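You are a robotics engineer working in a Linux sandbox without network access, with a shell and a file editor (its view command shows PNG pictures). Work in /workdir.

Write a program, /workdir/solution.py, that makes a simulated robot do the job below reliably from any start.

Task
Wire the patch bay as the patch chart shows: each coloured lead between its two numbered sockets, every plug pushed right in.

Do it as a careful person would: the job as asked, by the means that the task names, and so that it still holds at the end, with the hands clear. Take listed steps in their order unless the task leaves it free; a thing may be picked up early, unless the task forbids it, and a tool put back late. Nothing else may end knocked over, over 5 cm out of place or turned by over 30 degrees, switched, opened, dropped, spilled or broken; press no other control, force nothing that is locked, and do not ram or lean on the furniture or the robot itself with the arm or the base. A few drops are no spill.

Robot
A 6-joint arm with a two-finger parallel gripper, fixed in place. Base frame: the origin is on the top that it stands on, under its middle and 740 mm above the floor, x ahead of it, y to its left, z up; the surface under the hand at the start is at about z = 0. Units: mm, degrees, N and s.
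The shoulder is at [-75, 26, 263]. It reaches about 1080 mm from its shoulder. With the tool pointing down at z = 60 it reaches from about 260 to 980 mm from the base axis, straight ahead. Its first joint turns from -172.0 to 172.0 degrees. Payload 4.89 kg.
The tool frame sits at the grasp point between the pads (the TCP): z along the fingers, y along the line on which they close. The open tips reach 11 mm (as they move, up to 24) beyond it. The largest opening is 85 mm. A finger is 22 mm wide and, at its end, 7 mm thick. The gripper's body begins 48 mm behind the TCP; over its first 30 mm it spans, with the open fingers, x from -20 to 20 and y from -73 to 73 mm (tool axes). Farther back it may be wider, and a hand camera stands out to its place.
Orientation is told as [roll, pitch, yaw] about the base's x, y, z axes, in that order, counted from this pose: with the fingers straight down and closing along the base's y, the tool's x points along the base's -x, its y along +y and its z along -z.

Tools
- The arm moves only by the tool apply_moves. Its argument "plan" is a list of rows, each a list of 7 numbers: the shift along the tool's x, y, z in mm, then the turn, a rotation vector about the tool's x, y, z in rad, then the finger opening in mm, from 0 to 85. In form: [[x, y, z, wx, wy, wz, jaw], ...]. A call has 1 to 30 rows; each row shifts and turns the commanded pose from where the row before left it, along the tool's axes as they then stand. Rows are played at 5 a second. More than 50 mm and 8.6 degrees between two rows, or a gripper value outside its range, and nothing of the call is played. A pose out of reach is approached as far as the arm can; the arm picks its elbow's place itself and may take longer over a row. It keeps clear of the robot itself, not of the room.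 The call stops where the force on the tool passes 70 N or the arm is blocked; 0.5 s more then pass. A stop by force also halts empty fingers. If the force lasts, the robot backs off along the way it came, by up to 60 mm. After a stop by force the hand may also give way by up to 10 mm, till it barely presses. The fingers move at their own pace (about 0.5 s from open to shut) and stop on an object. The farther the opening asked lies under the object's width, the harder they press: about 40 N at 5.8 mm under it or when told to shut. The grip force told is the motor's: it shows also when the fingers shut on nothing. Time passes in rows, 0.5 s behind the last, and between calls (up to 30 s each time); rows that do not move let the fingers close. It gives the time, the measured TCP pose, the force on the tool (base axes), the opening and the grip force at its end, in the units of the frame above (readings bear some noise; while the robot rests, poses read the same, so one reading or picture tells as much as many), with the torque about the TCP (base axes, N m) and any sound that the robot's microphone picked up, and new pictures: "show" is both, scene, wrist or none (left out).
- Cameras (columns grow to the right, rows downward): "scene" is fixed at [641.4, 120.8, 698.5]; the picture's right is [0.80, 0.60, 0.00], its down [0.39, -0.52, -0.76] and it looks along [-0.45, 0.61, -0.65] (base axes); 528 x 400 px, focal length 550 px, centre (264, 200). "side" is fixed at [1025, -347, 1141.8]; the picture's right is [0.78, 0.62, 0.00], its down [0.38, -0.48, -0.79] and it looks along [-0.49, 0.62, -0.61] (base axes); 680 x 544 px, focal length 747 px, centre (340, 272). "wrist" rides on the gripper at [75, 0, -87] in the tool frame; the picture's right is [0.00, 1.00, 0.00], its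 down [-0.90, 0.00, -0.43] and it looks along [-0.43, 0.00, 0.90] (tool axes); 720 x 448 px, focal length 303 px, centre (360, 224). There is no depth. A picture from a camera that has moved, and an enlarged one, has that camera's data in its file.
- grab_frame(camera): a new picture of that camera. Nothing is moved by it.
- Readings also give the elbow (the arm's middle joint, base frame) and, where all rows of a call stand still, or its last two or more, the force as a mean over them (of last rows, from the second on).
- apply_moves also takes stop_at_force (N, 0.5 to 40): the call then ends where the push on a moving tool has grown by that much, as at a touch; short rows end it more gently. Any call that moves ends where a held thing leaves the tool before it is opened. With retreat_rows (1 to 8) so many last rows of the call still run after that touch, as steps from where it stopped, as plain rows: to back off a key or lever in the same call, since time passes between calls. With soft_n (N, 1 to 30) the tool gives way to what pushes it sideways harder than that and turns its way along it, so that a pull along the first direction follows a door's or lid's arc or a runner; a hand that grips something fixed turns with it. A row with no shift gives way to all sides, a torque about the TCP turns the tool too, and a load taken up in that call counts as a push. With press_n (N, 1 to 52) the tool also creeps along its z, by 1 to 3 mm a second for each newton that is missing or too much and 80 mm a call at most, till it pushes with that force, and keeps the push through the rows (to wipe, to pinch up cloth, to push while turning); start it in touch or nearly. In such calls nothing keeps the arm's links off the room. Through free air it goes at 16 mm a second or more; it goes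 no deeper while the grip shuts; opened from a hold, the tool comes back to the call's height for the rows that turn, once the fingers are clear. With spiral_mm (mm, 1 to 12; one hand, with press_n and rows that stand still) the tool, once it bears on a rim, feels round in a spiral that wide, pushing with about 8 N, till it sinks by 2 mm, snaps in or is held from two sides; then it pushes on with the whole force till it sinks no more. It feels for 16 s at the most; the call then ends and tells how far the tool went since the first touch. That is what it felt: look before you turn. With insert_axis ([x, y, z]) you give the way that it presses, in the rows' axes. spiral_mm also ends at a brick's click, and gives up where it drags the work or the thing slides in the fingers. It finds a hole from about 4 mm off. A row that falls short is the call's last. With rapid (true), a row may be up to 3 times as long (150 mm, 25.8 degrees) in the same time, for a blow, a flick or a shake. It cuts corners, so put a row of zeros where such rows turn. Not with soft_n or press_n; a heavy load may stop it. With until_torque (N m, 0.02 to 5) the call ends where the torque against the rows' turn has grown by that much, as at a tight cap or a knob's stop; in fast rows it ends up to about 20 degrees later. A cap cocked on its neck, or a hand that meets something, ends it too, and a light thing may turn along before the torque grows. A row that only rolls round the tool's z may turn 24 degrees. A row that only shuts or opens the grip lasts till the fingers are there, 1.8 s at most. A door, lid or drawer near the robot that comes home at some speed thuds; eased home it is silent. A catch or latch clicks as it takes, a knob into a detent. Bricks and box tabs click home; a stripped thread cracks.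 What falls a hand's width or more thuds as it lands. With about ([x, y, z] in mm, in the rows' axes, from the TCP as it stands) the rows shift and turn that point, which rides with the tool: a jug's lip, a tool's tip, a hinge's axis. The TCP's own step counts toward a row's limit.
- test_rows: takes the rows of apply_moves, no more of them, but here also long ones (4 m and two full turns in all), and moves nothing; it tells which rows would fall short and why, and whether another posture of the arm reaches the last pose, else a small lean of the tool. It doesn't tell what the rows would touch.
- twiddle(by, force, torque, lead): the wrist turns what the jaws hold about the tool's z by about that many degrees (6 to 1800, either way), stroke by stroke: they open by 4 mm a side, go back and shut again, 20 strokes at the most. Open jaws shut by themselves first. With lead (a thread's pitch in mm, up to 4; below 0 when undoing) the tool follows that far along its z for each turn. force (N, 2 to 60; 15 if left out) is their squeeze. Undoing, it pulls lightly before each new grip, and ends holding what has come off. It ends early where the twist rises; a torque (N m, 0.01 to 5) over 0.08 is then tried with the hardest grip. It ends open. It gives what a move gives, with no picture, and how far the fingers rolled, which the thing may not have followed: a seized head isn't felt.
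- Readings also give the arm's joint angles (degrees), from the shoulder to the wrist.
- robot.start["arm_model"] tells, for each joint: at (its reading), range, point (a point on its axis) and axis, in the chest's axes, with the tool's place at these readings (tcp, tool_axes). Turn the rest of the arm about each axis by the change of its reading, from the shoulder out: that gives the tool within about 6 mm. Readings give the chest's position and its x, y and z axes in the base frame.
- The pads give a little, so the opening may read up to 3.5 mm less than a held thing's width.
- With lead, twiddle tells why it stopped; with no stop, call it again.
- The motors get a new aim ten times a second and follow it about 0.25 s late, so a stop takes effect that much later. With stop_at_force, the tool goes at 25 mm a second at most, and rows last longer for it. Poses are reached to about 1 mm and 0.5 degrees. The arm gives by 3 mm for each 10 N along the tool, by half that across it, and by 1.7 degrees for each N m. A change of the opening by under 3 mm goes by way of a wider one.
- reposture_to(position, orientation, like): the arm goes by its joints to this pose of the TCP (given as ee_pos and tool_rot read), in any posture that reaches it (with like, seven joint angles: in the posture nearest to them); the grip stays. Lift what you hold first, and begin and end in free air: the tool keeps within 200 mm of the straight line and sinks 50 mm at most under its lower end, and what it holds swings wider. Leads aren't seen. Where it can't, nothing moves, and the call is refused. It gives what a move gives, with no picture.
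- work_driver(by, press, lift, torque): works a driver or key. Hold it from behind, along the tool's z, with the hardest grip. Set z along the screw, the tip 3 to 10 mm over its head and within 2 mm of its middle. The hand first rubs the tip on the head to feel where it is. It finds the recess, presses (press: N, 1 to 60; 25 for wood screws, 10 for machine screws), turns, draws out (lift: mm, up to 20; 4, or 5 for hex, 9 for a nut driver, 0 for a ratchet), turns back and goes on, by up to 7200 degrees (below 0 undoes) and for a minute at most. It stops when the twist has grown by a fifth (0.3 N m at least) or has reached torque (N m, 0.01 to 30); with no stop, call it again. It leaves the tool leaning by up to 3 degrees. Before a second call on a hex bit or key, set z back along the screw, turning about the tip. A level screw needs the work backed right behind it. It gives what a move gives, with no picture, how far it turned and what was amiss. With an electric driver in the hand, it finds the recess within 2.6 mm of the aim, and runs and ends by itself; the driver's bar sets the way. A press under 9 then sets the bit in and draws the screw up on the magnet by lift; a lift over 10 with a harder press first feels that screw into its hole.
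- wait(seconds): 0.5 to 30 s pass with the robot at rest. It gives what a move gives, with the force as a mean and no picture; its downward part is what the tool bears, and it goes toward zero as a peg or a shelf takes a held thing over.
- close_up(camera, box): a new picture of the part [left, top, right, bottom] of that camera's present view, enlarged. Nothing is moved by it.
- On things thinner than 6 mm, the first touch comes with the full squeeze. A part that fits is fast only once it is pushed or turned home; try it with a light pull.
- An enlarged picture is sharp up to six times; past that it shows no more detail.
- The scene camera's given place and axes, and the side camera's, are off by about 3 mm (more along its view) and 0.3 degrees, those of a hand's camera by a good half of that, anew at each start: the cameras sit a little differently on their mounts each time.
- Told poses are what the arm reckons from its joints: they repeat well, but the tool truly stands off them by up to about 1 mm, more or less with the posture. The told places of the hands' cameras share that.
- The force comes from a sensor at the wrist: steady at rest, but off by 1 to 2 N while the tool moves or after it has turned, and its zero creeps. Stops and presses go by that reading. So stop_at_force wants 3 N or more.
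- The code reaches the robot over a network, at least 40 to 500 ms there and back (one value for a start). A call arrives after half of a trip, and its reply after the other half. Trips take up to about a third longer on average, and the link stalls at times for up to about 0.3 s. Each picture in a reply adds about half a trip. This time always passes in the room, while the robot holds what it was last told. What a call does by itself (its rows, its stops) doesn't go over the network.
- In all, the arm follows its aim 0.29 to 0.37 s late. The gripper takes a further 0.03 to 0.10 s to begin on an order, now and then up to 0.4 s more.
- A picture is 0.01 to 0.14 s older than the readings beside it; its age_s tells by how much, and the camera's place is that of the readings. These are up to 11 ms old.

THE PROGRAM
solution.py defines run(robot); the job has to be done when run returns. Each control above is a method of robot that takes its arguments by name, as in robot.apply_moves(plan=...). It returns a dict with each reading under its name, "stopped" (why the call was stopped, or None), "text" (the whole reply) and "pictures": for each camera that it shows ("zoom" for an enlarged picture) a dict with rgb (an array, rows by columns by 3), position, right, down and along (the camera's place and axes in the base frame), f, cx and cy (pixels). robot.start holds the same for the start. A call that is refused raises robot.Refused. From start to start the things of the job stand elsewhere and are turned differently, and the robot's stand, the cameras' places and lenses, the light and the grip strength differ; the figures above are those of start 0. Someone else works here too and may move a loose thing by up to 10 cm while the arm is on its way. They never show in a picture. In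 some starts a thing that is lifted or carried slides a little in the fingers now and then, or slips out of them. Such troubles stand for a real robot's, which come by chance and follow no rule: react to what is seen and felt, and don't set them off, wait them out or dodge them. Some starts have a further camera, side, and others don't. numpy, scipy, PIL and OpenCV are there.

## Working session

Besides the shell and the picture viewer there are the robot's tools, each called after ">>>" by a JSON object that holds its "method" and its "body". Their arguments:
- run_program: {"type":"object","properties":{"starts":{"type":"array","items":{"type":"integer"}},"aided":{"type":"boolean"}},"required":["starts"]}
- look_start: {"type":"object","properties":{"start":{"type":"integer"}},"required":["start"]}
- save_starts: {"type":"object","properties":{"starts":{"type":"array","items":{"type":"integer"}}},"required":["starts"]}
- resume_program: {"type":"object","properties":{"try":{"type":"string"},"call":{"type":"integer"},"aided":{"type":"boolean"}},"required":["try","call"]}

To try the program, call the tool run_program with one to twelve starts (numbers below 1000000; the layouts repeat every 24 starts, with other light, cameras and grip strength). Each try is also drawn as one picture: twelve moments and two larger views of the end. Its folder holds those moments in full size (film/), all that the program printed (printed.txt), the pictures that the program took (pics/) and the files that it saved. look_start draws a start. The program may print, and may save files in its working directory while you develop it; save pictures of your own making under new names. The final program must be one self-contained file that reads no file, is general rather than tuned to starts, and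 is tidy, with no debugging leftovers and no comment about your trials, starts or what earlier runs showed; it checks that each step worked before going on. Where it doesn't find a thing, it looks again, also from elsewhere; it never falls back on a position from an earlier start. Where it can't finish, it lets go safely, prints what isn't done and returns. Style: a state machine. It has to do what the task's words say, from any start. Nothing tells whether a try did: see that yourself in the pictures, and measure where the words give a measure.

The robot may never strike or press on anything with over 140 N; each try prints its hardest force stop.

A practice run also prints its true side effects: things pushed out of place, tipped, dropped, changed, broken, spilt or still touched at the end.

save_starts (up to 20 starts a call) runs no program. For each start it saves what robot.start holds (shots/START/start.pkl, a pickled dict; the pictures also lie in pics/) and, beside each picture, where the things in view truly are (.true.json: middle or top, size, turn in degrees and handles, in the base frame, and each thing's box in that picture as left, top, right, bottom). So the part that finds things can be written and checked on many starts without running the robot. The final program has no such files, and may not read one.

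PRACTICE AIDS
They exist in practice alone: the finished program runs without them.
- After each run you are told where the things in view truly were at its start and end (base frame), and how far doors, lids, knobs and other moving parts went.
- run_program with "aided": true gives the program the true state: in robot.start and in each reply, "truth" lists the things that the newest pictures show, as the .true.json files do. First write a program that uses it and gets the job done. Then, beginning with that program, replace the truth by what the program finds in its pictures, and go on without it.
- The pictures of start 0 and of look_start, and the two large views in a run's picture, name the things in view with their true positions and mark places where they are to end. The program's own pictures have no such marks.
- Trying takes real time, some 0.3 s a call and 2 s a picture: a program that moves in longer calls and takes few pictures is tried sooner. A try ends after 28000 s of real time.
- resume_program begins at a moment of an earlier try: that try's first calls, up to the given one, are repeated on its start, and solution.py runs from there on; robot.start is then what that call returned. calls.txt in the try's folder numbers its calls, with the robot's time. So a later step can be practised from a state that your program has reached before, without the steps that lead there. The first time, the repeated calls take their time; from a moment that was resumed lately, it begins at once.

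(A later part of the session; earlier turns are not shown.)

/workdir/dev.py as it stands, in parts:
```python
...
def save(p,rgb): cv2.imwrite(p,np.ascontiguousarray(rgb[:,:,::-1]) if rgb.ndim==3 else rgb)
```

```bash
cd /workdir && sed -n '/^class Job/,$p' solution.py
```

```text
class Job:
    """The state machine. Each state is a method that returns the next state, or None at the end."""

    def __init__(self, robot):
        self.robot, self.arm = robot, Arm(robot)
        self.mount = np.zeros(7)
        self.bay = self.chart = None
        self.plugs = {colour: [] for colour in COLOURS}
        self.home = {}  # socket: the colour of the plug that was pushed right into it
        self.failures, self.shifted = [], []  # places of plugs that could not be gripped, and that were shifted
        self.missed = []  # places of the TCP in grips that failed
        self.attempts = Counter()
        self.overview = self.close_look = None  # the Scenes of the last survey, and of the chosen plug
        self.plan = self.errand = self.grasp = None
        self.stray = None  # the colour of a lead whose free plug is to be fetched by its cable
        self.seat = None  # how the held plug sits in the fingers, see held_plug
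        self.backdrop = None  # a View of the held plug over the bay's top

    def run(self):
        state = self.find_bay
        try:
            while state:
                state = state()
        except Exception as reason:  # whatever ends the job early, the hand has to let go safely
            self.stand_down(reason)

    # -- helpers

    def attempt(self, what, limit):
        """Count one more try at something, and give up beyond the limit."""
        self.attempts[what] += 1
        if self.attempts[what] > limit:
            raise GiveUp(f"could not {what}")

    def over_bay(self, s, d, z, turn=0.0, pitch=0.0):
        return Pose(self.bay.world([s, d, z]), self.bay.heading + turn, pitch)

    def picture(self, box=None):
        reply = self.robot.close_up(camera="wrist", box=box) if box else self.robot.grab_frame(camera="wrist")
        return View(next(iter(reply["pictures"].values())), self.mount, self.arm.pose, self.arm.width)

    def look(self, pose, jaw=None):
        self.arm.travel(self.arm.within_reach(pose), jaw=jaw, rest=1)
        return self.picture()

    def rise(self, z, step=45.0):
        if self.arm.pose.position[2] < z - 5:
            self.arm.travel(self.arm.within_reach(self.arm.pose.at_height(z)), step=step)

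    def seated(self):
        return [seated_plug(self.bay, colour, number) for number, colour in self.home.items()]

    def holding(self):
        return abs(self.arm.width - 2 * BODY_RADIUS) < 1.6

    def tipped(self, pose):
        """The pose with the fingers tipped along the bay, as far as the arm needs that to work at the errand's socket."""
        along, s = self.bay.axes[:, 0], socket_s(self.errand.socket)
        places = (self.over_bay(s, 10, 45), self.over_bay(s, *BACKDROP_PLACE))
        angles = (a for a in sorted(range(-20, 21), key=abs) if all(self.arm.can_reach(p.leaned(along, a)) for p in places))
        return pose.leaned(along, next(angles, 0))

    def pose_for(self, tip):
        """The hand's pose that has the held plug level, square to the bay, with its tip at (s, d, z)."""
        pose = self.tipped(Pose(np.zeros(3), self.bay.heading, -self.seat[3]))
        return pose.moved(self.bay.world(tip) - held_plug("", pose, self.seat).point(PIN_LENGTH))

    def tip(self):
        return self.bay.local(held_plug("", self.arm.pose, self.seat).point(PIN_LENGTH))

    def shortfall(self):
        """How far short of home the held plug has to stop, for the hand to stay clear of the bay."""
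        hand = self.pose_for([0, -PIN_LENGTH, SOCKET_Z]).world(hand_points(RELEASE_OPENING))
        return next(gap for gap in itertools.count() if self.bay.clearance(hand - gap * self.bay.inward).min() > 1)

    def drawn_back(self, length):
        """The hand's pose with the gripped lead drawn back by that length, or as far as there is room."""
        def has_room(way):
            s = abs(self.bay.local(np.array([pose.position, pose.position + way * back]))[:, 0])
            return self.bay.clearance(moving + way * back).min() > 2 and s[1] < max(WORK_HALF_LENGTH, s[0] + 25)

        pose, back = self.arm.aim, self.grasp.backward
        moving = np.r_[pose.world(hand_points(RELEASE_OPENING)), [self.errand.plug.point(BOOT_END)]]
        return pose.moved(max(itertools.takewhile(has_room, np.arange(2.5, length + 1, 2.5)), default=0.0) * back)

    def let_go(self):
        arm = self.arm
        arm.grip(max(RELEASE_OPENING, arm.width + 4))
        self.seat = None
        arm.travel(arm.aim.moved(-45 * arm.aim.axes[:, 2]), step=15)
        self.rise(CARRY_Z)

    def carry(self, *poses, touch=None):
        """Take the held plug through the poses; False if it is lost or held back on the way."""
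        arrived = self.arm.travel(*map(self.arm.within_reach, poses), step=22, rest=2, touch=touch)
        if self.holding() and not arrived:
            self.failures.append(self.errand.plug.middle)
        return self.holding() and arrived

    def hang(self, touch=None):
        """Raise the held plug until its whole lead hangs free."""
        s = np.clip(self.bay.local(self.arm.pose.position)[0], -BAY_HALF_LENGTH, BAY_HALF_LENGTH)
        return self.carry(self.over_bay(s, 90, HANG_Z), touch=touch)

    def lower(self):
        """Lower a hanging lead so that its free plug is laid down on top of whatever lies there."""
        above, *route = self.errand.throw.poses(self.bay.before(self.errand.socket), self.errand.side)
        return self.carry(above) and self.carry(*route)

    def track_bay(self, views):
        """Follow a small shift of the bay; False if the views do not show it about where it was."""
        bay, _ = fit_bay(views, self.bay)
        found = confirmed(views, bay) > 0.5
        if found:
            self.bay = bay
        return found

    def bay_viewpoints(self):
        """Poses to look for the bay from: where the fixed cameras suggest, then all over the table."""
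        hints = []
        for camera in set(self.robot.start["pictures"]) - {"wrist"}:
            view = View(self.robot.grab_frame(camera=camera)["pictures"][camera])
            score, bay = search_bay(view, view.on_level(view.centre, BAY_TOP), 500, np.arange(0, 360, 4.0))
            turn = 180 * (bay.local(view.position)[1] < 0)
            hints.append((score, bay.world([0, -20, 0]), bay.heading + turn))
        for _, middle, heading in sorted(hints, key=lambda hint: -hint[0]):
            yield Pose(middle - 80 * direction(heading) + UP * HANG_Z, heading)
        ahead = heading_of(self.arm.outward(self.arm.pose.position))
        for swing, reach in itertools.product((0, 25, 50, 25, 0, -25, -50), (450, 700)):
            yield Pose(self.arm.shoulder + reach * direction(ahead + swing), ahead + swing + 90).at_height(HANG_Z)

    # -- states: getting to know the place

    def find_bay(self):
        self.attempt("keep track of the bay", 8)
        self.rise(HANG_Z)
        known = [self.over_bay(0, 60, HANG_Z)] if self.bay else []
        for pose in itertools.chain(known, self.bay_viewpoints()):
            view = self.look(pose)
            score, bay = search_bay(view, view.on_level(view.centre, BAY_TOP), 260, np.arange(0, 360, 4.0))
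            bay, _ = fit_bay([view], bay)
            if score > 0.6 and confirmed([view], bay) > 0.45:
                self.bay = bay
                return self.approach if self.seat is not None else self.survey if self.chart else self.calibrate
        raise GiveUp("the patch bay was not found")

    def calibrate(self):
        """Find how the hand camera sits on its mount, from views of the bay."""
        views = [self.picture()]
        for place in ((0, 120, 130, 0, 40), (110, 70, 115, 25, 10), (0, 45, 110), (-110, 70, 115, -25, 10)):
            views.append(self.look(self.over_bay(*place)))
        bay, mount = fit_bay(views, self.bay, self.mount)
        views_agree = all(np.linalg.norm(fit_bay([view], bay)[0].origin - bay.origin) < 2 for view in views)
        if not (views_agree and self.track_bay(views[:1])):
            return self.find_bay
        self.bay, self.mount = bay, mount
        return self.read_chart

    def read_chart(self):
        """Read the chart from one place after another, until two readings agree."""
        readings = []
        for s, z, turn, pitch in ((0, 255, 0, 70), (-50, 235, 0, 74), (70, 255, 0, 74), (0, 290, 0, 62),
                                  (-130, 255, -20, 70), (140, 255, 20, 70), (0, 200, 0, 80)):
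            self.rise(200)
            view = self.look(self.over_bay(s, 130, z, turn, pitch))
            reading = read_chart(view, self.bay)
            if reading and reading in readings:
                self.chart = reading
                self.arm.travel(self.over_bay(s, 130, SURVEY_Z))
                return self.survey
            readings.append(reading)
        raise GiveUp("the patch chart could not be read")

    def survey(self):
        """Find all plugs, and check that those plugged in so far are still right in."""
        self.rise(CARRY_Z)
        views = []
        for places in (((-200, 140), (0, 100), (180, 140)), ((230, 20), (0, 220), (-260, 40))):
            if self.bay.local(self.arm.pose.position)[0] * places[0][0] < 0:
                places = places[::-1]
            views += [self.look(self.over_bay(s, d, SURVEY_Z, pitch=-5), jaw=85) for s, d in places]
            if not self.track_bay(views):
                return self.find_bay
            scene = Scene(views, self.bay)
            self.home = {n: c for n, c in self.home.items() if scene.still_seated(seated_plug(self.bay, c, n))}
            scene.set_aside(self.seated())
            for colour in COLOURS:
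                begun = [seated_plug(self.bay, colour, n) for n in self.chart[colour] if n not in self.home]
                self.plugs[colour] = scene.plugs(colour, expected=begun)
            if all(len(plugs) == 2 and plugs[1].score > SURE for plugs in self.plugs.values()):
                break
        self.overview = scene
        return self.choose

    def choose(self):
        if len(self.home) == 2 * len(COLOURS):
            return self.finish
        self.attempt("finish in a reasonable number of moves", 45)
        plan = self.plan = Plan(self.arm, self.bay, self.chart, self.plugs, self.home, self.failures, self.shifted)
        self.stray = next((colour for colour in plan.astray() if self.attempts[colour] < 4), None)
        if self.stray:
            return self.fetch
        self.errand = plan.next_errand()
        if self.errand is None:
            self.attempt("find the remaining plugs", 2)
            return self.survey
        self.attempts["line the plug up"] = 0
        return self.inspect

    # -- states: picking a plug up

    def inspect(self):
        """Look at the chosen plug closely, from three sides."""
        plug = self.errand.plug
        above = Pose(plug.middle, plug.heading).at_height(max(CARRY_Z, plug.middle[2] + 85))
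        sides = [above.world(np.array([-65.0, aside, 0.0])) for aside in (-60, 60)]
        limit = max(WORK_HALF_LENGTH - 10, abs(self.bay.local(plug.middle)[0]))
        excess = sum(s - np.clip(s, -limit, limit) for s in self.bay.local(np.array(sides))[:, 0])
        sides.sort(key=lambda place: np.linalg.norm(place - self.arm.pose.position))
        views = [self.look(Pose(place - excess * self.bay.axes[:, 0], plug.heading, -5), jaw=30) for place in sides]
        views.append(self.look(above.moved(22 * direction(plug.heading))))
        scene = Scene(views, self.bay)
        scene.set_aside(self.seated())
        found = [p for p in scene.plugs(plug.colour, plug.middle, [plug]) if count_near([p.middle], plug.middle)]
        if not found or scene.pattern_score(plug.colour, found[0].front[None], found[0].axis[None], views[-1]) < 0.25:
            self.failures.append(plug.middle)
            return self.survey
        plug = found[0]
        if plug.middle[2] < BODY_RADIUS + 1.5 and abs(plug.pitch) < 4:
            plug = replace(plug, front=plug.front * [1, 1, 0] + UP * BODY_RADIUS, pitch=0.0)
        self.errand.plug, self.close_look = plug, scene
        return self.plan_grip

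    def plan_grip(self):
        """Work out where the fingers can take the plug; a doubtful grip is put off while there are other ways."""
        def hindrance(pose, opening):
            return (in_the_way(pose.local(clutter), opening) + 20 * in_the_way(pose.local(rigid), opening)
                    + 2 * count_near(self.missed, pose.position, 8))

        plug = self.errand.plug
        clutter, cables = self.close_look.clutter(plug)
        neighbours = [] if socket_of(self.bay, plug) else self.seated()
        rigid = np.concatenate([np.empty((0, 3)), *(solid for other in neighbours for solid in other.solids(margin=0.5)
                                                    if np.linalg.norm(other.middle - plug.middle) < 100)])
        self.grasp = best_grasp(self.arm, self.bay, plug, BODY_HOLDS if self.errand.socket else ANY_HOLDS, hindrance)
        if self.grasp:
            twists_lead = self.errand.throw is None and self.arm.overwind(self.grasp.pose, self.bay.heading) > 11
            doubts = (self.grasp.cost > 2.5) + 2 * (twists_lead or self.grasp.encloses(cables))
            if self.errand.spot or socket_of(self.bay, plug) or count_near(self.failures, plug.middle) >= doubts:
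                return self.take
        self.failures.append(plug.middle)
        return self.choose

    def fetch(self):
        """A begun lead's free plug cannot be had where it is: prepare to draw it out by its cable."""
        colour, loops = self.stray, self.plan.wired_loops
        self.attempts[colour] += 1
        anchor = self.plugs[colour][0]
        stretch = self.overview.bare_stretch(anchor, loops)
        if stretch is None:
            return self.survey
        straight_on, rest = stretch
        self.grasp = best_grasp(self.arm, self.bay, straight_on, ((rest, CABLE_RADIUS),), lambda pose, opening: -opening)
        plug = next((p for p in self.plan.loose[colour] if np.linalg.norm(p.front - straight_on.front) < rest), straight_on)
        shifts = replace(self.plan, plugs={**self.plugs, colour: [anchor, plug]}).shifts(colour)
        _, errand = min(shifts, key=lambda option: option[0], default=(0, None))
        if not (errand and self.grasp):
            return self.survey
        ways_out = (way for way in range(80, 140, 10) if not under(loops, plug.point(PIN_LENGTH - way)))
        self.errand = replace(errand, draw=next(ways_out, 140))
        return self.take

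    def take(self):
        self.grasp = self.grasp.suited(self.arm, self.bay, self.errand)
        arm, pose, errand = self.arm, self.grasp.pose, self.errand
        back = -pose.axes[:, 2]
        arm.travel(arm.within_reach(pose.moved(65 * back)), jaw=self.grasp.opening)
        arm.move(pose.moved(22 * back), step=15, rest=2)
        arm.move(pose, step=2.5, touch=6)
        short = (arm.pose.position - pose.position) @ back
        if self.grasp.seat[2] + short < tip_depth(2 * BODY_RADIUS) - 1:
            arm.grip(0)
            if errand.spot and arm.width > 1.5:
                return self.shift
            if self.holding():
                self.seat = self.grasp.seat + [0, 0, short, 0]
                return self.push if socket_of(self.bay, errand.plug) == errand.socket else self.lift
        self.failures.append(errand.plug.middle)
        self.missed.append(pose.position)
        self.let_go()
        return self.survey

    def shift(self):
        """Draw the plug out backward, and lay it where it will be easier to pick up."""
        arm, plug, spot = self.arm, self.errand.plug, self.errand.spot
        self.shifted.append(plug.middle)
        here, there = (Frame(*p.front[:2], p.heading) for p in (plug, spot))
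        grip = here.local(arm.aim.position) + UP * (spot.middle[2] - plug.middle[2] + 0.5)
        end = Pose(there.world(grip), arm.aim.heading + spot.heading - plug.heading, arm.aim.pitch, arm.aim.roll)
        drawn = self.drawn_back(max(self.errand.draw, 75 - self.bay.clearance(plug.front))).moved(4 * UP)
        height = drawn.position[2] + 16
        route = (drawn, drawn.at_height(height), end.at_height(height))
        arm.travel(*map(arm.within_reach, route), step=5, touch=8)
        arm.move(arm.pose.at_height(end.position[2]), step=2.5, touch=4)
        return self.release

    def lift(self):
        """Draw the pin out from under whatever lies on it, and lift the plug; a loose lead comes along whole."""
        arm, errand = self.arm, self.errand
        drawn = self.drawn_back(PIN_LENGTH + 5)
        if socket_of(self.bay, errand.plug):
            arm.move(drawn.moved(-10 * errand.plug.axis), step=4)
        if not self.carry(drawn.moved(12 * UP), drawn.moved(40 * UP), touch=8):
            return self.release
        if not self.carry(drawn.at_height(CARRY_Z + 15)):
            return self.put_back
        if errand.throw:
            loops = [lead_path(self.plugs[c]) for c in set(self.home.values()) if self.plugs[c]]
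            snagged = any(trapped(plug, loop) for plug in self.plugs[errand.plug.colour] for loop in loops)
            if not (self.hang(touch=8 if snagged else None) and self.lower()):
                return self.put_back
        return self.approach

    def put_back(self):
        """The plug is gone or sits badly: lay whatever is left in the fingers back where it came from."""
        arm, plug, place = self.arm, self.errand.plug, self.grasp.pose
        if arm.width > 2:
            self.rise(CARRY_Z)
            route = [place.at_height(CARRY_Z), place.moved(30 * UP)]
            if self.errand.throw and np.linalg.norm((arm.pose.position - place.position)[:2]) > 100:
                route[:0] = [arm.pose.at_height(HANG_Z), *THROWS[0].poses(Frame(*plug.front[:2], plug.heading), self.errand.side)]
            arm.travel(*map(arm.within_reach, route), step=22)
            arm.move(place.moved(2 * UP), step=3, touch=4)
        return self.release

    # -- states: plugging in

    def approach(self):
        """Bring the pin before its socket, a little high, and measure how the plug sits in the fingers."""
        arm, s = self.arm, socket_s(self.errand.socket)
        self.attempts["line the plug up"] += 1
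        if self.attempts["line the plug up"] > 4:
            return self.put_back
        self.rise(CARRY_Z)
        arm.travel(self.tipped(self.over_bay(s, *BACKDROP_PLACE)), step=25, rest=1)
        if not self.holding():
            return self.put_back
        self.backdrop = self.picture(HELD_BOX)
        before = self.pose_for([s, 16, SOCKET_Z + TOUCH_HEIGHT + 6])
        arm.travel(before.at_height(CARRY_Z - 10), step=25)
        if not arm.travel(before, step=5, touch=6):
            return self.find_bay if self.holding() else self.put_back
        view = self.picture(HELD_BOX)
        seat, found = gauge_seat(self.backdrop, view, self.errand.plug.colour, self.seat)
        if found < 0.5 or not self.holding():
            return self.approach
        self.seat = seat
        return self.line_up if self.shortfall() < 10 and abs(seat[3]) < 22 else self.put_back

    def line_up(self):
        """Rest the pin on the face above the socket, where one picture shows just how the two lie."""
        arm, number = self.arm, self.errand.socket
        s, z = socket_s(number), SOCKET_Z + TOUCH_HEIGHT
        if arm.travel(self.pose_for([s, 5, z]), step=3, touch=4) and arm.move(self.pose_for([s, -7, z]), step=1, touch=4):
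            arm.travel(self.pose_for([s, 14, z]), step=5)
            return self.find_bay
        view = self.picture(HELD_BOX)
        ring = find_ring(view, self.bay, number, self.bay.world(self.tip()))
        arm.travel(arm.pose.moved(-4 * self.bay.inward))
        if ring is None:
            arm.travel(arm.pose.moved(-10 * self.bay.inward))
            return self.find_bay
        self.bay = Bay(*(ring - s * self.bay.axes[:, 0])[:2], self.bay.heading)
        seat, found = gauge_seat(self.backdrop, view, self.errand.plug.colour, self.seat, touching=self.bay)
        if found < 0.5 or abs(seat[3] - self.seat[3]) > 4:
            arm.travel(arm.pose.moved(-10 * self.bay.inward))
            return self.approach
        self.seat = seat
        return self.insert

    def insert(self):
        """Slide the pin halfway in, and ease off what pushes it sideways."""
        arm, s = self.arm, socket_s(self.errand.socket)
        for _ in range(3):
            arm.travel(self.pose_for([s, 3, SOCKET_Z]), step=6, rest=2)
            if np.linalg.norm(self.tip()[::2] - [s, SOCKET_Z]) < 0.8:
                break
        unloaded = arm.force
        arm.move(self.pose_for([s, -13, SOCKET_Z]), step=1.5, touch=7, rest=2)
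        sideways = (arm.force - unloaded) @ self.bay.axes
        if self.tip()[1] > -6:
            backed_off = arm.travel(arm.pose.moved((self.tip()[1] - 14) * self.bay.inward), step=4, touch=9)
            return self.approach if backed_off else self.release
        give = np.clip(sideways / [5.5, np.inf, 3.5] * (abs(sideways) > 2.5), -1.5, 1.5)
        if give.any():
            arm.move(arm.aim.moved(self.bay.axes @ give))
        if self.shortfall():  # the plug sits askew in the fingers: it goes the last bit with a fresh grip
            arm.move(arm.aim.moved((self.tip()[1] + PIN_LENGTH - self.shortfall()) * self.bay.inward), step=2.5)
            arm.move(arm.pose)
            return self.release
        return self.push

    def push(self):
        """Push on, a little harder each time, until the plug snaps home; one that was right in already will not."""
        arm, plug, number = self.arm, self.errand.plug, self.errand.socket
        seated = self.pose_for([socket_s(number), -PIN_LENGTH, SOCKET_Z])
        home = arm.aim.moved(self.bay.inward * ((seated.position - arm.aim.position) @ self.bay.inward))
        arm.heard = ""
        was_in = socket_of(self.bay, plug) == number and self.bay.local(plug.front)[1] < 1.5
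        for beyond in (3.0, 4.2, 5.5, 7.0):
            arm.move(home.moved(beyond * self.bay.inward), step=2.5, rest=2)
            if "snap" in arm.heard or "click" in arm.heard or was_in and beyond > 5:
                self.home[number] = plug.colour
                break
        arm.move(arm.pose)
        return self.release

    def release(self):
        self.let_go()
        return self.survey

    # -- states: the end

    def finish(self):
        self.rise(SURVEY_Z)
        print("All leads are plugged in as the chart shows.")

    def stand_down(self, reason):
        """Put down what is held, clear the hand and say what is left."""
        try:
            if self.seat is not None:
                self.put_back()
            if self.arm.jaw == 0:
                self.let_go()
            self.rise(SURVEY_Z)
        except self.robot.Refused:
            pass
        left = [f"{c} {n}" for c, numbers in (self.chart or {}).items() for n in numbers if n not in self.home]
        print(f"Stopped: {reason}. Not plugged in: {', '.join(left) if self.chart else 'all leads'}.")


def run(robot):
    Job(robot).run()
```

```bash
cd /workdir && python3 - <<'E'
import glob,re
for r in sorted(glob.glob('runs/02[67]_start*')):
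    L=[l.split() for l in open(r+'/calls.txt')]
    s=''.join({'apply_moves':'m','grab_frame':'g','close_up':'z'}.get(l[3],'?') for l in L)
    t=[float(l[1]) for l in L]
    ins=extra=0; ex=[]
    for m in re.finditer(r'[mz?]{6,}',s):
        if 'z' in m.group(): ins+=1
        else: ex.append('%d@%d(%.0fs)'%(len(m.group()),m.start(),t[m.end()-1]-t[m.start()-1]))
    print(r[-4:],len(s),'at bay',ins,'other grips',ex)
E
```

```text
1200 462 at bay 12 other grips []
1201 456 at bay 12 other grips []
1202 511 at bay 12 other grips ['10@32(24s)', '10@424(23s)']
1203 497 at bay 12 other grips ['10@32(21s)', '10@267(22s)']
1205 467 at bay 12 other grips []
1207 482 at bay 12 other grips ['9@249(19s)']
1210 487 at bay 12 other grips ['10@32(21s)']
1214 553 at bay 12 other grips ['10@32(22s)', '10@131(22s)', '10@223(22s)', '10@360(21s)']
1215 459 at bay 12 other grips []
1218 512 at bay 12 other grips ['10@32(23s)', '10@282(21s)']
1221 476 at bay 12 other grips ['8@69(13s)']
1223 477 at bay 12 other grips ['10@32(22s)']
1204 485 at bay 12 other grips ['10@436(16s)']
1206 462 at bay 12 other grips []
1208 515 at bay 12 other grips ['10@115(18s)', '10@180(18s)']
1209 454 at bay 12 other grips []
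1211 458 at bay 12 other grips []
1212 474 at bay 12 other grips []
1213 492 at bay 12 other grips ['10@32(24s)']
1216 545 at bay 12 other grips ['10@32(21s)', '10@288(22s)', '10@315(20s)']
1217 463 at bay 12 other grips []
1219 517 at bay 12 other grips ['10@32(23s)', '9@398(20s)']
1220 457 at bay 12 other grips []
1222 480 at bay 12 other grips ['10@32(22s)']
```

```bash
cd /workdir && python3 - <<'E'
import glob,re
from PIL import Image, ImageDraw
cases=[('026_start1207',249,9),('026_start1221',69,8),('027_start1219',398,9)]
im=Image.new('RGB',(600*3,373*len(cases)))
for j,(r,a,n) in enumerate(cases):
    r='runs/'+r
    L=[l.split() for l in open(r+'/calls.txt')]
    t=[float(l[1]) for l in L]
    print(r,[round(t[i]-t[i-1],1) for i in range(a,a+n)])
    pics=sorted(glob.glob(r+'/pics/*.png'))
    calls=[i for i,l in enumerate(L) if l[3]!='apply_moves']
    off=len(pics)-len(calls)
    k=calls.index(a-1)+off
    for i,p in enumerate((pics[k-4],pics[k],pics[k+2])):
        x=Image.open(p).convert('RGB').resize((600,373)); ImageDraw.Draw(x).text((5,5),p,fill=(255,255,0)); im.paste(x,(600*i,373*j))
im.save('tmp/a.png')
for r in sorted(glob.glob('runs/02[67]_start*')):
    L=[l.split() for l in open(r+'/calls.txt')]
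    s=''.join({'apply_moves':'m','grab_frame':'g','close_up':'z'}.get(l[3],'?') for l in L)
    t=[float(l[1]) for l in L]
    for m in re.finditer(r'[mz?]{6,}',s):
        if 'z' not in m.group(): print(r[-4:],m.start(),[round(t[i]-t[i-1],1) for i in range(m.start(),m.end())])
E
```

```text
runs/026_start1207 [2.4, 1.9, 2.7, 1.3, 3.9, 2.3, 1.3, 1.7, 1.9]
runs/026_start1221 [2.0, 1.7, 2.6, 1.1, 1.1, 1.5, 1.0, 1.7]
runs/027_start1219 [2.3, 1.8, 2.6, 1.3, 3.8, 2.2, 1.3, 1.6, 3.2]
1202 32 [4.2, 2.0, 2.8, 1.4, 4.8, 1.9, 1.4, 2.0, 1.2, 2.0]
1202 424 [3.2, 2.0, 2.8, 1.5, 3.8, 2.6, 1.4, 1.9, 1.1, 2.4]
1203 32 [2.7, 1.9, 2.7, 1.2, 3.9, 2.5, 1.3, 1.6, 1.1, 2.3]
1203 267 [2.4, 1.9, 2.7, 1.2, 3.9, 1.9, 3.2, 1.2, 1.7, 2.1]
1207 249 [2.4, 1.9, 2.7, 1.3, 3.9, 2.3, 1.3, 1.7, 1.9]
1210 32 [3.7, 1.8, 2.6, 1.2, 4.0, 2.4, 1.2, 1.6, 1.0, 1.8]
1214 32 [2.9, 1.9, 2.7, 1.3, 3.5, 2.7, 1.5, 1.5, 1.2, 2.3]
1214 131 [2.7, 2.0, 2.7, 1.3, 3.5, 2.7, 1.8, 1.7, 1.2, 2.2]
1214 223 [2.8, 1.9, 2.8, 1.3, 4.8, 2.6, 1.3, 1.7, 1.1, 2.1]
1214 360 [2.1, 1.9, 2.7, 1.3, 4.1, 2.6, 1.3, 1.7, 1.1, 1.9]
1218 32 [3.4, 2.0, 2.7, 1.4, 4.2, 1.8, 1.9, 1.7, 1.2, 2.3]
1218 282 [2.2, 2.1, 2.8, 1.4, 3.5, 2.6, 1.3, 1.5, 1.2, 2.4]
1221 69 [2.0, 1.7, 2.6, 1.1, 1.1, 1.5, 1.0, 1.7]
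1223 32 [4.1, 1.8, 2.7, 1.3, 3.8, 2.5, 1.7, 1.4, 1.1, 1.9]
1204 436 [2.3, 1.8, 2.6, 1.1, 2.0, 1.0, 1.2, 1.4, 0.9, 2.2]
1208 115 [1.9, 1.7, 2.5, 1.2, 3.7, 2.3, 1.0, 1.5, 0.9, 1.6]
1208 180 [2.2, 1.7, 2.5, 1.0, 3.9, 2.3, 1.1, 1.2, 0.9, 1.7]
1213 32 [3.2, 1.9, 2.7, 1.3, 4.8, 2.9, 1.8, 1.5, 1.1, 2.4]
1216 32 [2.0, 1.8, 2.6, 1.2, 4.7, 2.1, 1.4, 1.6, 1.1, 2.4]
1216 288 [2.4, 1.8, 2.7, 1.2, 5.2, 2.8, 1.3, 1.6, 1.0, 2.0]
1216 315 [2.3, 1.8, 2.6, 1.3, 3.8, 2.6, 1.2, 1.7, 1.0, 2.1]
1219 32 [3.6, 1.9, 2.6, 1.2, 5.3, 1.7, 1.7, 1.6, 1.1, 2.2]
1219 398 [2.3, 1.8, 2.6, 1.3, 3.8, 2.2, 1.3, 1.6, 3.2]
1222 32 [3.6, 1.9, 2.8, 1.3, 3.8, 2.5, 1.4, 1.7, 1.2, 1.9]
```

View /workdir/tmp/a.png

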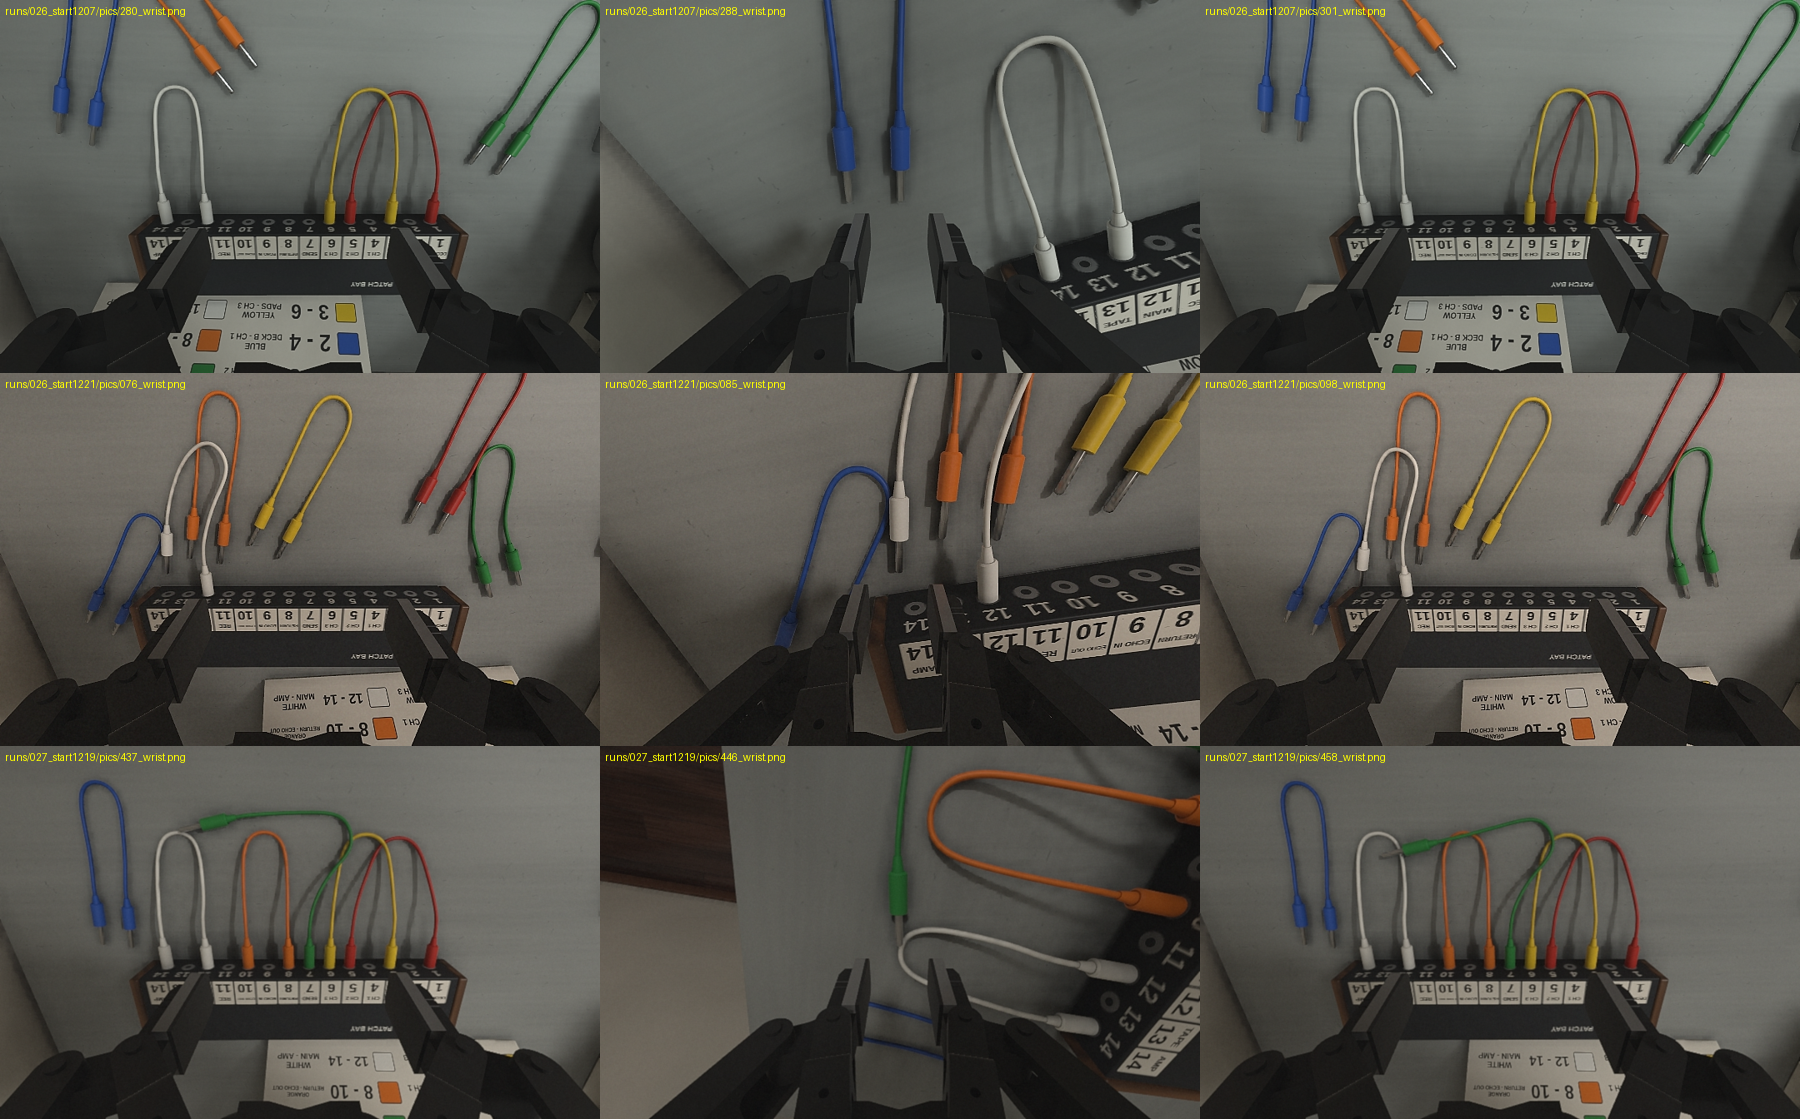

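```bash
cd /workdir && cp solution.py tmp/solution_final.py && cat > solution.py <<'E'
def run(robot):
    s = robot.start
    print({k: s.get(k) for k in ("ee_pos", "width", "grip_force", "stopped", "heard")})
E
```

```text
(no output)
```

>>> {"method": "resume_program", "body": {"try": "026_start1207", "call": 255}}

```text
start 1207: the program ran to its end; ended at 480 s after 0 calls; force stops 0; side effects: none; picture: runs/028_start1207/film.png
truly, at the start (base frame, mm): green patch lead middle [269.0, -225.0, 3.0]; green patch plug middle [288.0, -115.0, 7.0], turned -20.0 degrees; green patch plug middle [327.0, -130.0, 7.0], turned -20.0 degrees; red patch lead middle [458.0, -215.0, 3.0]; red patch plug middle [410.0, -115.0, 7.0], turned 15.0 degrees; red patch plug middle [451.0, -104.0, 7.0], turned 15.0 degrees; white patch lead middle [545.0, -237.0, 3.0]; white patch plug middle [516.0, -130.0, 7.0], turned 4.0 degrees; white patch plug middle [558.0, -127.0, 7.0], turned 4.0 degrees; yellow patch lead middle [665.0, -231.0, 5.0]; yellow patch plug middle [646.0, -119.0, 7.0], turned 0.0 degrees; yellow patch plug middle [686.0, -124.0, 7.0], turned 0.0 degrees; orange patch lead middle [715.0, -233.0, 5.0]; orange patch plug middle [736.0, -128.0, 7.0], turned -22.0 degrees; orange patch plug middle [762.0, -132.0, 7.0], turned -15.0 degrees; blue patch lead middle [818.0, -251.0, 3.0]
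truly, at the end (base frame, mm): green patch lead middle [267.0, -224.0, 3.0]; green patch plug middle [288.0, -115.0, 7.0], turned -20.0 degrees; green patch plug middle [326.0, -128.0, 7.0], turned -25.0 degrees; red patch lead middle [448.0, -128.0, 17.0]; red patch plug middle [391.0, -25.0, 30.0], turned 2.0 degrees; red patch plug middle [502.0, -21.0, 30.0], turned 1.0 degrees; white patch lead middle [730.0, -122.0, 16.0]; white patch plug middle [698.0, -16.0, 30.0], turned 2.0 degrees; white patch plug middle [754.0, -14.0, 30.0], turned 2.0 degrees; yellow patch lead middle [488.0, -128.0, 17.0]; yellow patch plug middle [446.0, -23.0, 30.0], turned 2.0 degrees; yellow patch plug middle [530.0, -20.0, 30.0], turned 2.0 degrees; orange patch lead middle [734.0, -306.0, 3.0]; orange patch plug middle [650.0, -236.0, 7.0], turned 39.0 degrees; orange patch plug middle [679.0, -207.0, 7.0], turned 38.0 degrees; blue patch lead middle [816.0, -260.0, 3.0]
{'ee_pos': [820.3, -186.2, 119.4], 'width': 0.0, 'grip_force': 20.0, 'stopped': 'stopped in row 5: the held thing left the tool; the commanded pose is now the measured one', 'heard': 'thud'}
```

>>> {"method": "resume_program", "body": {"try": "026_start1221", "call": 73}}

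```text
start 1221: the program ran to its end; ended at 123 s after 0 calls; force stops 0; side effects: white patch b is still touched; white patch is still touched; blue patch is still touched; picture: runs/029_start1221/film.png
truly, at the start (base frame, mm): green patch lead middle [193.0, 402.0, 3.0]; green patch plug middle [100.0, 348.0, 7.0], turned 117.0 degrees; green patch plug middle [81.0, 386.0, 7.0], turned 117.0 degrees; red patch lead middle [292.0, 437.0, 3.0]; red patch plug middle [182.0, 457.0, 7.0], turned 69.0 degrees; red patch plug middle [198.0, 496.0, 7.0], turned 69.0 degrees; white patch lead middle [245.0, 527.0, 3.0]; white patch plug middle [138.0, 559.0, 7.0], turned 62.0 degrees; white patch plug middle [158.0, 596.0, 7.0], turned 62.0 degrees; yellow patch lead middle [253.0, 636.0, 3.0]; yellow patch plug middle [148.0, 670.0, 7.0], turned 61.0 degrees; yellow patch plug middle [168.0, 707.0, 7.0], turned 61.0 degrees; orange patch lead middle [255.0, 757.0, 3.0]; orange patch plug middle [144.0, 761.0, 7.0], turned 77.0 degrees; orange patch plug middle [154.0, 802.0, 7.0], turned 77.0 degrees; blue patch lead middle [123.0, 890.0, 3.0]
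truly, at the end (base frame, mm): green patch lead middle [193.0, 402.0, 3.0]; green patch plug middle [100.0, 348.0, 7.0], turned 117.0 degrees; green patch plug middle [81.0, 386.0, 7.0], turned 117.0 degrees; red patch lead middle [292.0, 437.0, 3.0]; red patch plug middle [182.0, 457.0, 7.0], turned 69.0 degrees; red patch plug middle [198.0, 496.0, 7.0], turned 69.0 degrees; white patch lead middle [199.0, 792.0, 12.0]; white patch plug middle [80.0, 783.0, 30.0], turned 89.0 degrees; white patch plug middle [109.0, 850.0, 8.0], turned 73.0 degrees; yellow patch lead middle [253.0, 636.0, 3.0]; yellow patch plug middle [148.0, 670.0, 7.0], turned 61.0 degrees; yellow patch plug middle [168.0, 707.0, 7.0], turned 61.0 degrees; orange patch lead middle [255.0, 757.0, 3.0]; orange patch plug middle [144.0, 761.0, 7.0], turned 77.0 degrees; orange patch plug middle [154.0, 802.0, 7.0], turned 77.0 degrees; blue patch lead middle [123.0, 888.0, 3.0]
{'ee_pos': [148.6, 839.7, 28.7], 'width': 7.2, 'grip_force': 44.6, 'stopped': None, 'heard': None}
```

>>> {"method": "resume_program", "body": {"try": "027_start1219", "call": 404}}

```text
start 1219: the program ran to its end; ended at 722 s after 0 calls; force stops 0; side effects: none; picture: runs/030_start1219/film.png
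truly, at the start (base frame, mm): green patch lead middle [235.0, 375.0, 3.0]; green patch plug middle [124.0, 384.0, 7.0], turned 74.0 degrees; green patch plug middle [136.0, 425.0, 7.0], turned 74.0 degrees; red patch lead middle [298.0, 550.0, 3.0]; red patch plug middle [194.0, 511.0, 7.0], turned 99.0 degrees; red patch plug middle [187.0, 553.0, 7.0], turned 99.0 degrees; white patch lead middle [250.0, 701.0, 3.0]; white patch plug middle [170.0, 624.0, 7.0], turned 123.0 degrees; white patch plug middle [147.0, 660.0, 7.0], turned 123.0 degrees; yellow patch lead middle [256.0, 773.0, 3.0]; yellow patch plug middle [150.0, 740.0, 7.0], turned 96.0 degrees; yellow patch plug middle [145.0, 782.0, 7.0], turned 96.0 degrees; orange patch lead middle [245.0, 847.0, 3.0]; orange patch plug middle [135.0, 830.0, 7.0], turned 88.0 degrees; orange patch plug middle [137.0, 872.0, 7.0], turned 88.0 degrees; blue patch lead middle [219.0, 955.0, 3.0]
truly, at the end (base frame, mm): green patch lead middle [195.0, 696.0, 12.0]; green patch plug middle [56.0, 699.0, 30.0], turned 89.0 degrees; green patch plug middle [209.0, 825.0, 10.0], turned 12.0 degrees; red patch lead middle [161.0, 584.0, 16.0]; red patch plug middle [55.0, 531.0, 30.0], turned 90.0 degrees; red patch plug middle [56.0, 642.0, 30.0], turned 89.0 degrees; white patch lead middle [166.0, 864.0, 16.0]; white patch plug middle [58.0, 838.0, 30.0], turned 89.0 degrees; white patch plug middle [59.0, 894.0, 30.0], turned 89.0 degrees; yellow patch lead middle [162.0, 627.0, 17.0]; yellow patch plug middle [55.0, 586.0, 30.0], turned 89.0 degrees; yellow patch plug middle [56.0, 670.0, 30.0], turned 89.0 degrees; orange patch lead middle [165.0, 755.0, 16.0]; orange patch plug middle [57.0, 727.0, 30.0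], turned 90.0 degrees; orange patch plug middle [57.0, 782.0, 30.0], turned 89.0 degrees; blue patch lead middle [219.0, 955.0, 3.0]
{'ee_pos': [245.7, 778.0, 120.2], 'width': 0.0, 'grip_force': 21.8, 'stopped': 'stopped in row 5: the held thing left the tool; the commanded pose is now the measured one', 'heard': None}
```

>>> {"method": "resume_program", "body": {"try": "027_start1208", "call": 121}}

```text
start 1208: the program ran to its end; ended at 177 s after 0 calls; force stops 0; side effects: white patch a is still touched; white patch is still touched; picture: runs/031_start1208/film.png
truly, at the start (base frame, mm): green patch lead middle [277.0, -227.0, 3.0]; green patch plug middle [308.0, -120.0, 7.0], turned -27.0 degrees; green patch plug middle [345.0, -140.0, 7.0], turned -27.0 degrees; red patch lead middle [451.0, -210.0, 3.0]; red patch plug middle [408.0, -108.0, 7.0], turned 12.0 degrees; red patch plug middle [449.0, -99.0, 7.0], turned 12.0 degrees; white patch lead middle [549.0, -292.0, 3.0]; white patch plug middle [532.0, -182.0, 7.0], turned -2.0 degrees; white patch plug middle [574.0, -183.0, 7.0], turned -2.0 degrees; yellow patch lead middle [602.0, -205.0, 3.0]; yellow patch plug middle [594.0, -94.0, 7.0], turned -9.0 degrees; yellow patch plug middle [635.0, -100.0, 7.0], turned -9.0 degrees; orange patch lead middle [716.0, -226.0, 3.0]; orange patch plug middle [737.0, -117.0, 7.0], turned -22.0 degrees; orange patch plug middle [776.0, -132.0, 7.0], turned -22.0 degrees; blue patch lead middle [886.0, -221.0, 3.0]
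truly, at the end (base frame, mm): green patch lead middle [277.0, -227.0, 3.0]; green patch plug middle [308.0, -120.0, 7.0], turned -27.0 degrees; green patch plug middle [345.0, -140.0, 7.0], turned -27.0 degrees; red patch lead middle [451.0, -210.0, 3.0]; red patch plug middle [408.0, -108.0, 7.0], turned 12.0 degrees; red patch plug middle [449.0, -99.0, 7.0], turned 12.0 degrees; white patch lead middle [531.0, -294.0, 3.0]; white patch plug middle [511.0, -183.0, 7.0], turned 0.0 degrees; white patch plug middle [552.0, -186.0, 7.0], turned 3.0 degrees; yellow patch lead middle [602.0, -205.0, 3.0]; yellow patch plug middle [594.0, -94.0, 7.0], turned -9.0 degrees; yellow patch plug middle [635.0, -100.0, 7.0], turned -9.0 degrees; orange patch lead middle [663.0, -137.0, 17.0]; orange patch plug middle [630.0, -31.0, 30.0], turned 3.0 degrees; orange patch plug middle [686.0, -28.0, 30.0], turned 3.0 degrees; blue patch lead middle [886.0, -221.0, 3.0]
{'ee_pos': [510.7, -225.4, 25.3], 'width': 7.7, 'grip_force': 35.0, 'stopped': None, 'heard': None}
```

>>> {"method": "resume_program", "body": {"try": "027_start1204", "call": 441}}

```text
start 1204: the program ran to its end; ended at 732 s after 0 calls; force stops 0; side effects: green patch a is still touched; picture: runs/032_start1204/film.png
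truly, at the start (base frame, mm): green patch lead middle [225.0, -184.0, 3.0]; green patch plug middle [270.0, -82.0, 7.0], turned -34.0 degrees; green patch plug middle [304.0, -106.0, 7.0], turned -34.0 degrees; red patch lead middle [465.0, -237.0, 3.0]; red patch plug middle [426.0, -135.0, 7.0], turned 11.0 degrees; red patch plug middle [464.0, -125.0, 7.0], turned 8.0 degrees; white patch lead middle [559.0, -256.0, 3.0]; white patch plug middle [529.0, -151.0, 7.0], turned 5.0 degrees; white patch plug middle [560.0, -144.0, 7.0], turned 8.0 degrees; yellow patch lead middle [643.0, -292.0, 4.0]; yellow patch plug middle [615.0, -184.0, 7.0], turned 5.0 degrees; yellow patch plug middle [658.0, -182.0, 7.0], turned 2.0 degrees; orange patch lead middle [671.0, -196.0, 3.0]; orange patch plug middle [632.0, -92.0, 7.0], turned 10.0 degrees; orange patch plug middle [674.0, -85.0, 7.0], turned 10.0 degrees; blue patch lead middle [836.0, -250.0, 3.0]
truly, at the end (base frame, mm): green patch lead middle [595.0, -173.0, 10.0]; green patch plug middle [582.0, -19.0, 30.0], turned -1.0 degrees; green patch plug middle [729.0, -245.0, 7.0], turned -105.0 degrees; red patch lead middle [469.0, -123.0, 16.0]; red patch plug middle [414.0, -17.0, 30.0], turned -1.0 degrees; red patch plug middle [526.0, -18.0, 30.0], turned -1.0 degrees; white patch lead middle [749.0, -129.0, 17.0]; white patch plug middle [722.0, -21.0, 30.0], turned -1.0 degrees; white patch plug middle [778.0, -21.0, 30.0], turned -1.0 degrees; yellow patch lead middle [510.0, -125.0, 18.0]; yellow patch plug middle [470.0, -18.0, 30.0], turned -1.0 degrees; yellow patch plug middle [554.0, -19.0, 30.0], turned -1.0 degrees; orange patch lead middle [637.0, -127.0, 16.0]; orange patch plug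 middle [610.0, -19.0, 30.0], turned 0.0 degrees; orange patch plug middle [666.0, -20.0, 30.0], turned -1.0 degrees; blue patch lead middle [469.0, -126.0, 19.0]
{'ee_pos': [582.3, -39.5, 48.5], 'width': 13.6, 'grip_force': 31.8, 'stopped': None, 'heard': 'snap'}
```

```bash
cd /workdir && cp tmp/solution_final.py solution.py && md5sum solution.py runs/027_start1222/solution.py
```

```text
49b557415a5ff1a63fd565ce2f873741  solution.py
49b557415a5ff1a63fd565ce2f873741  runs/027_start1222/solution.py
```

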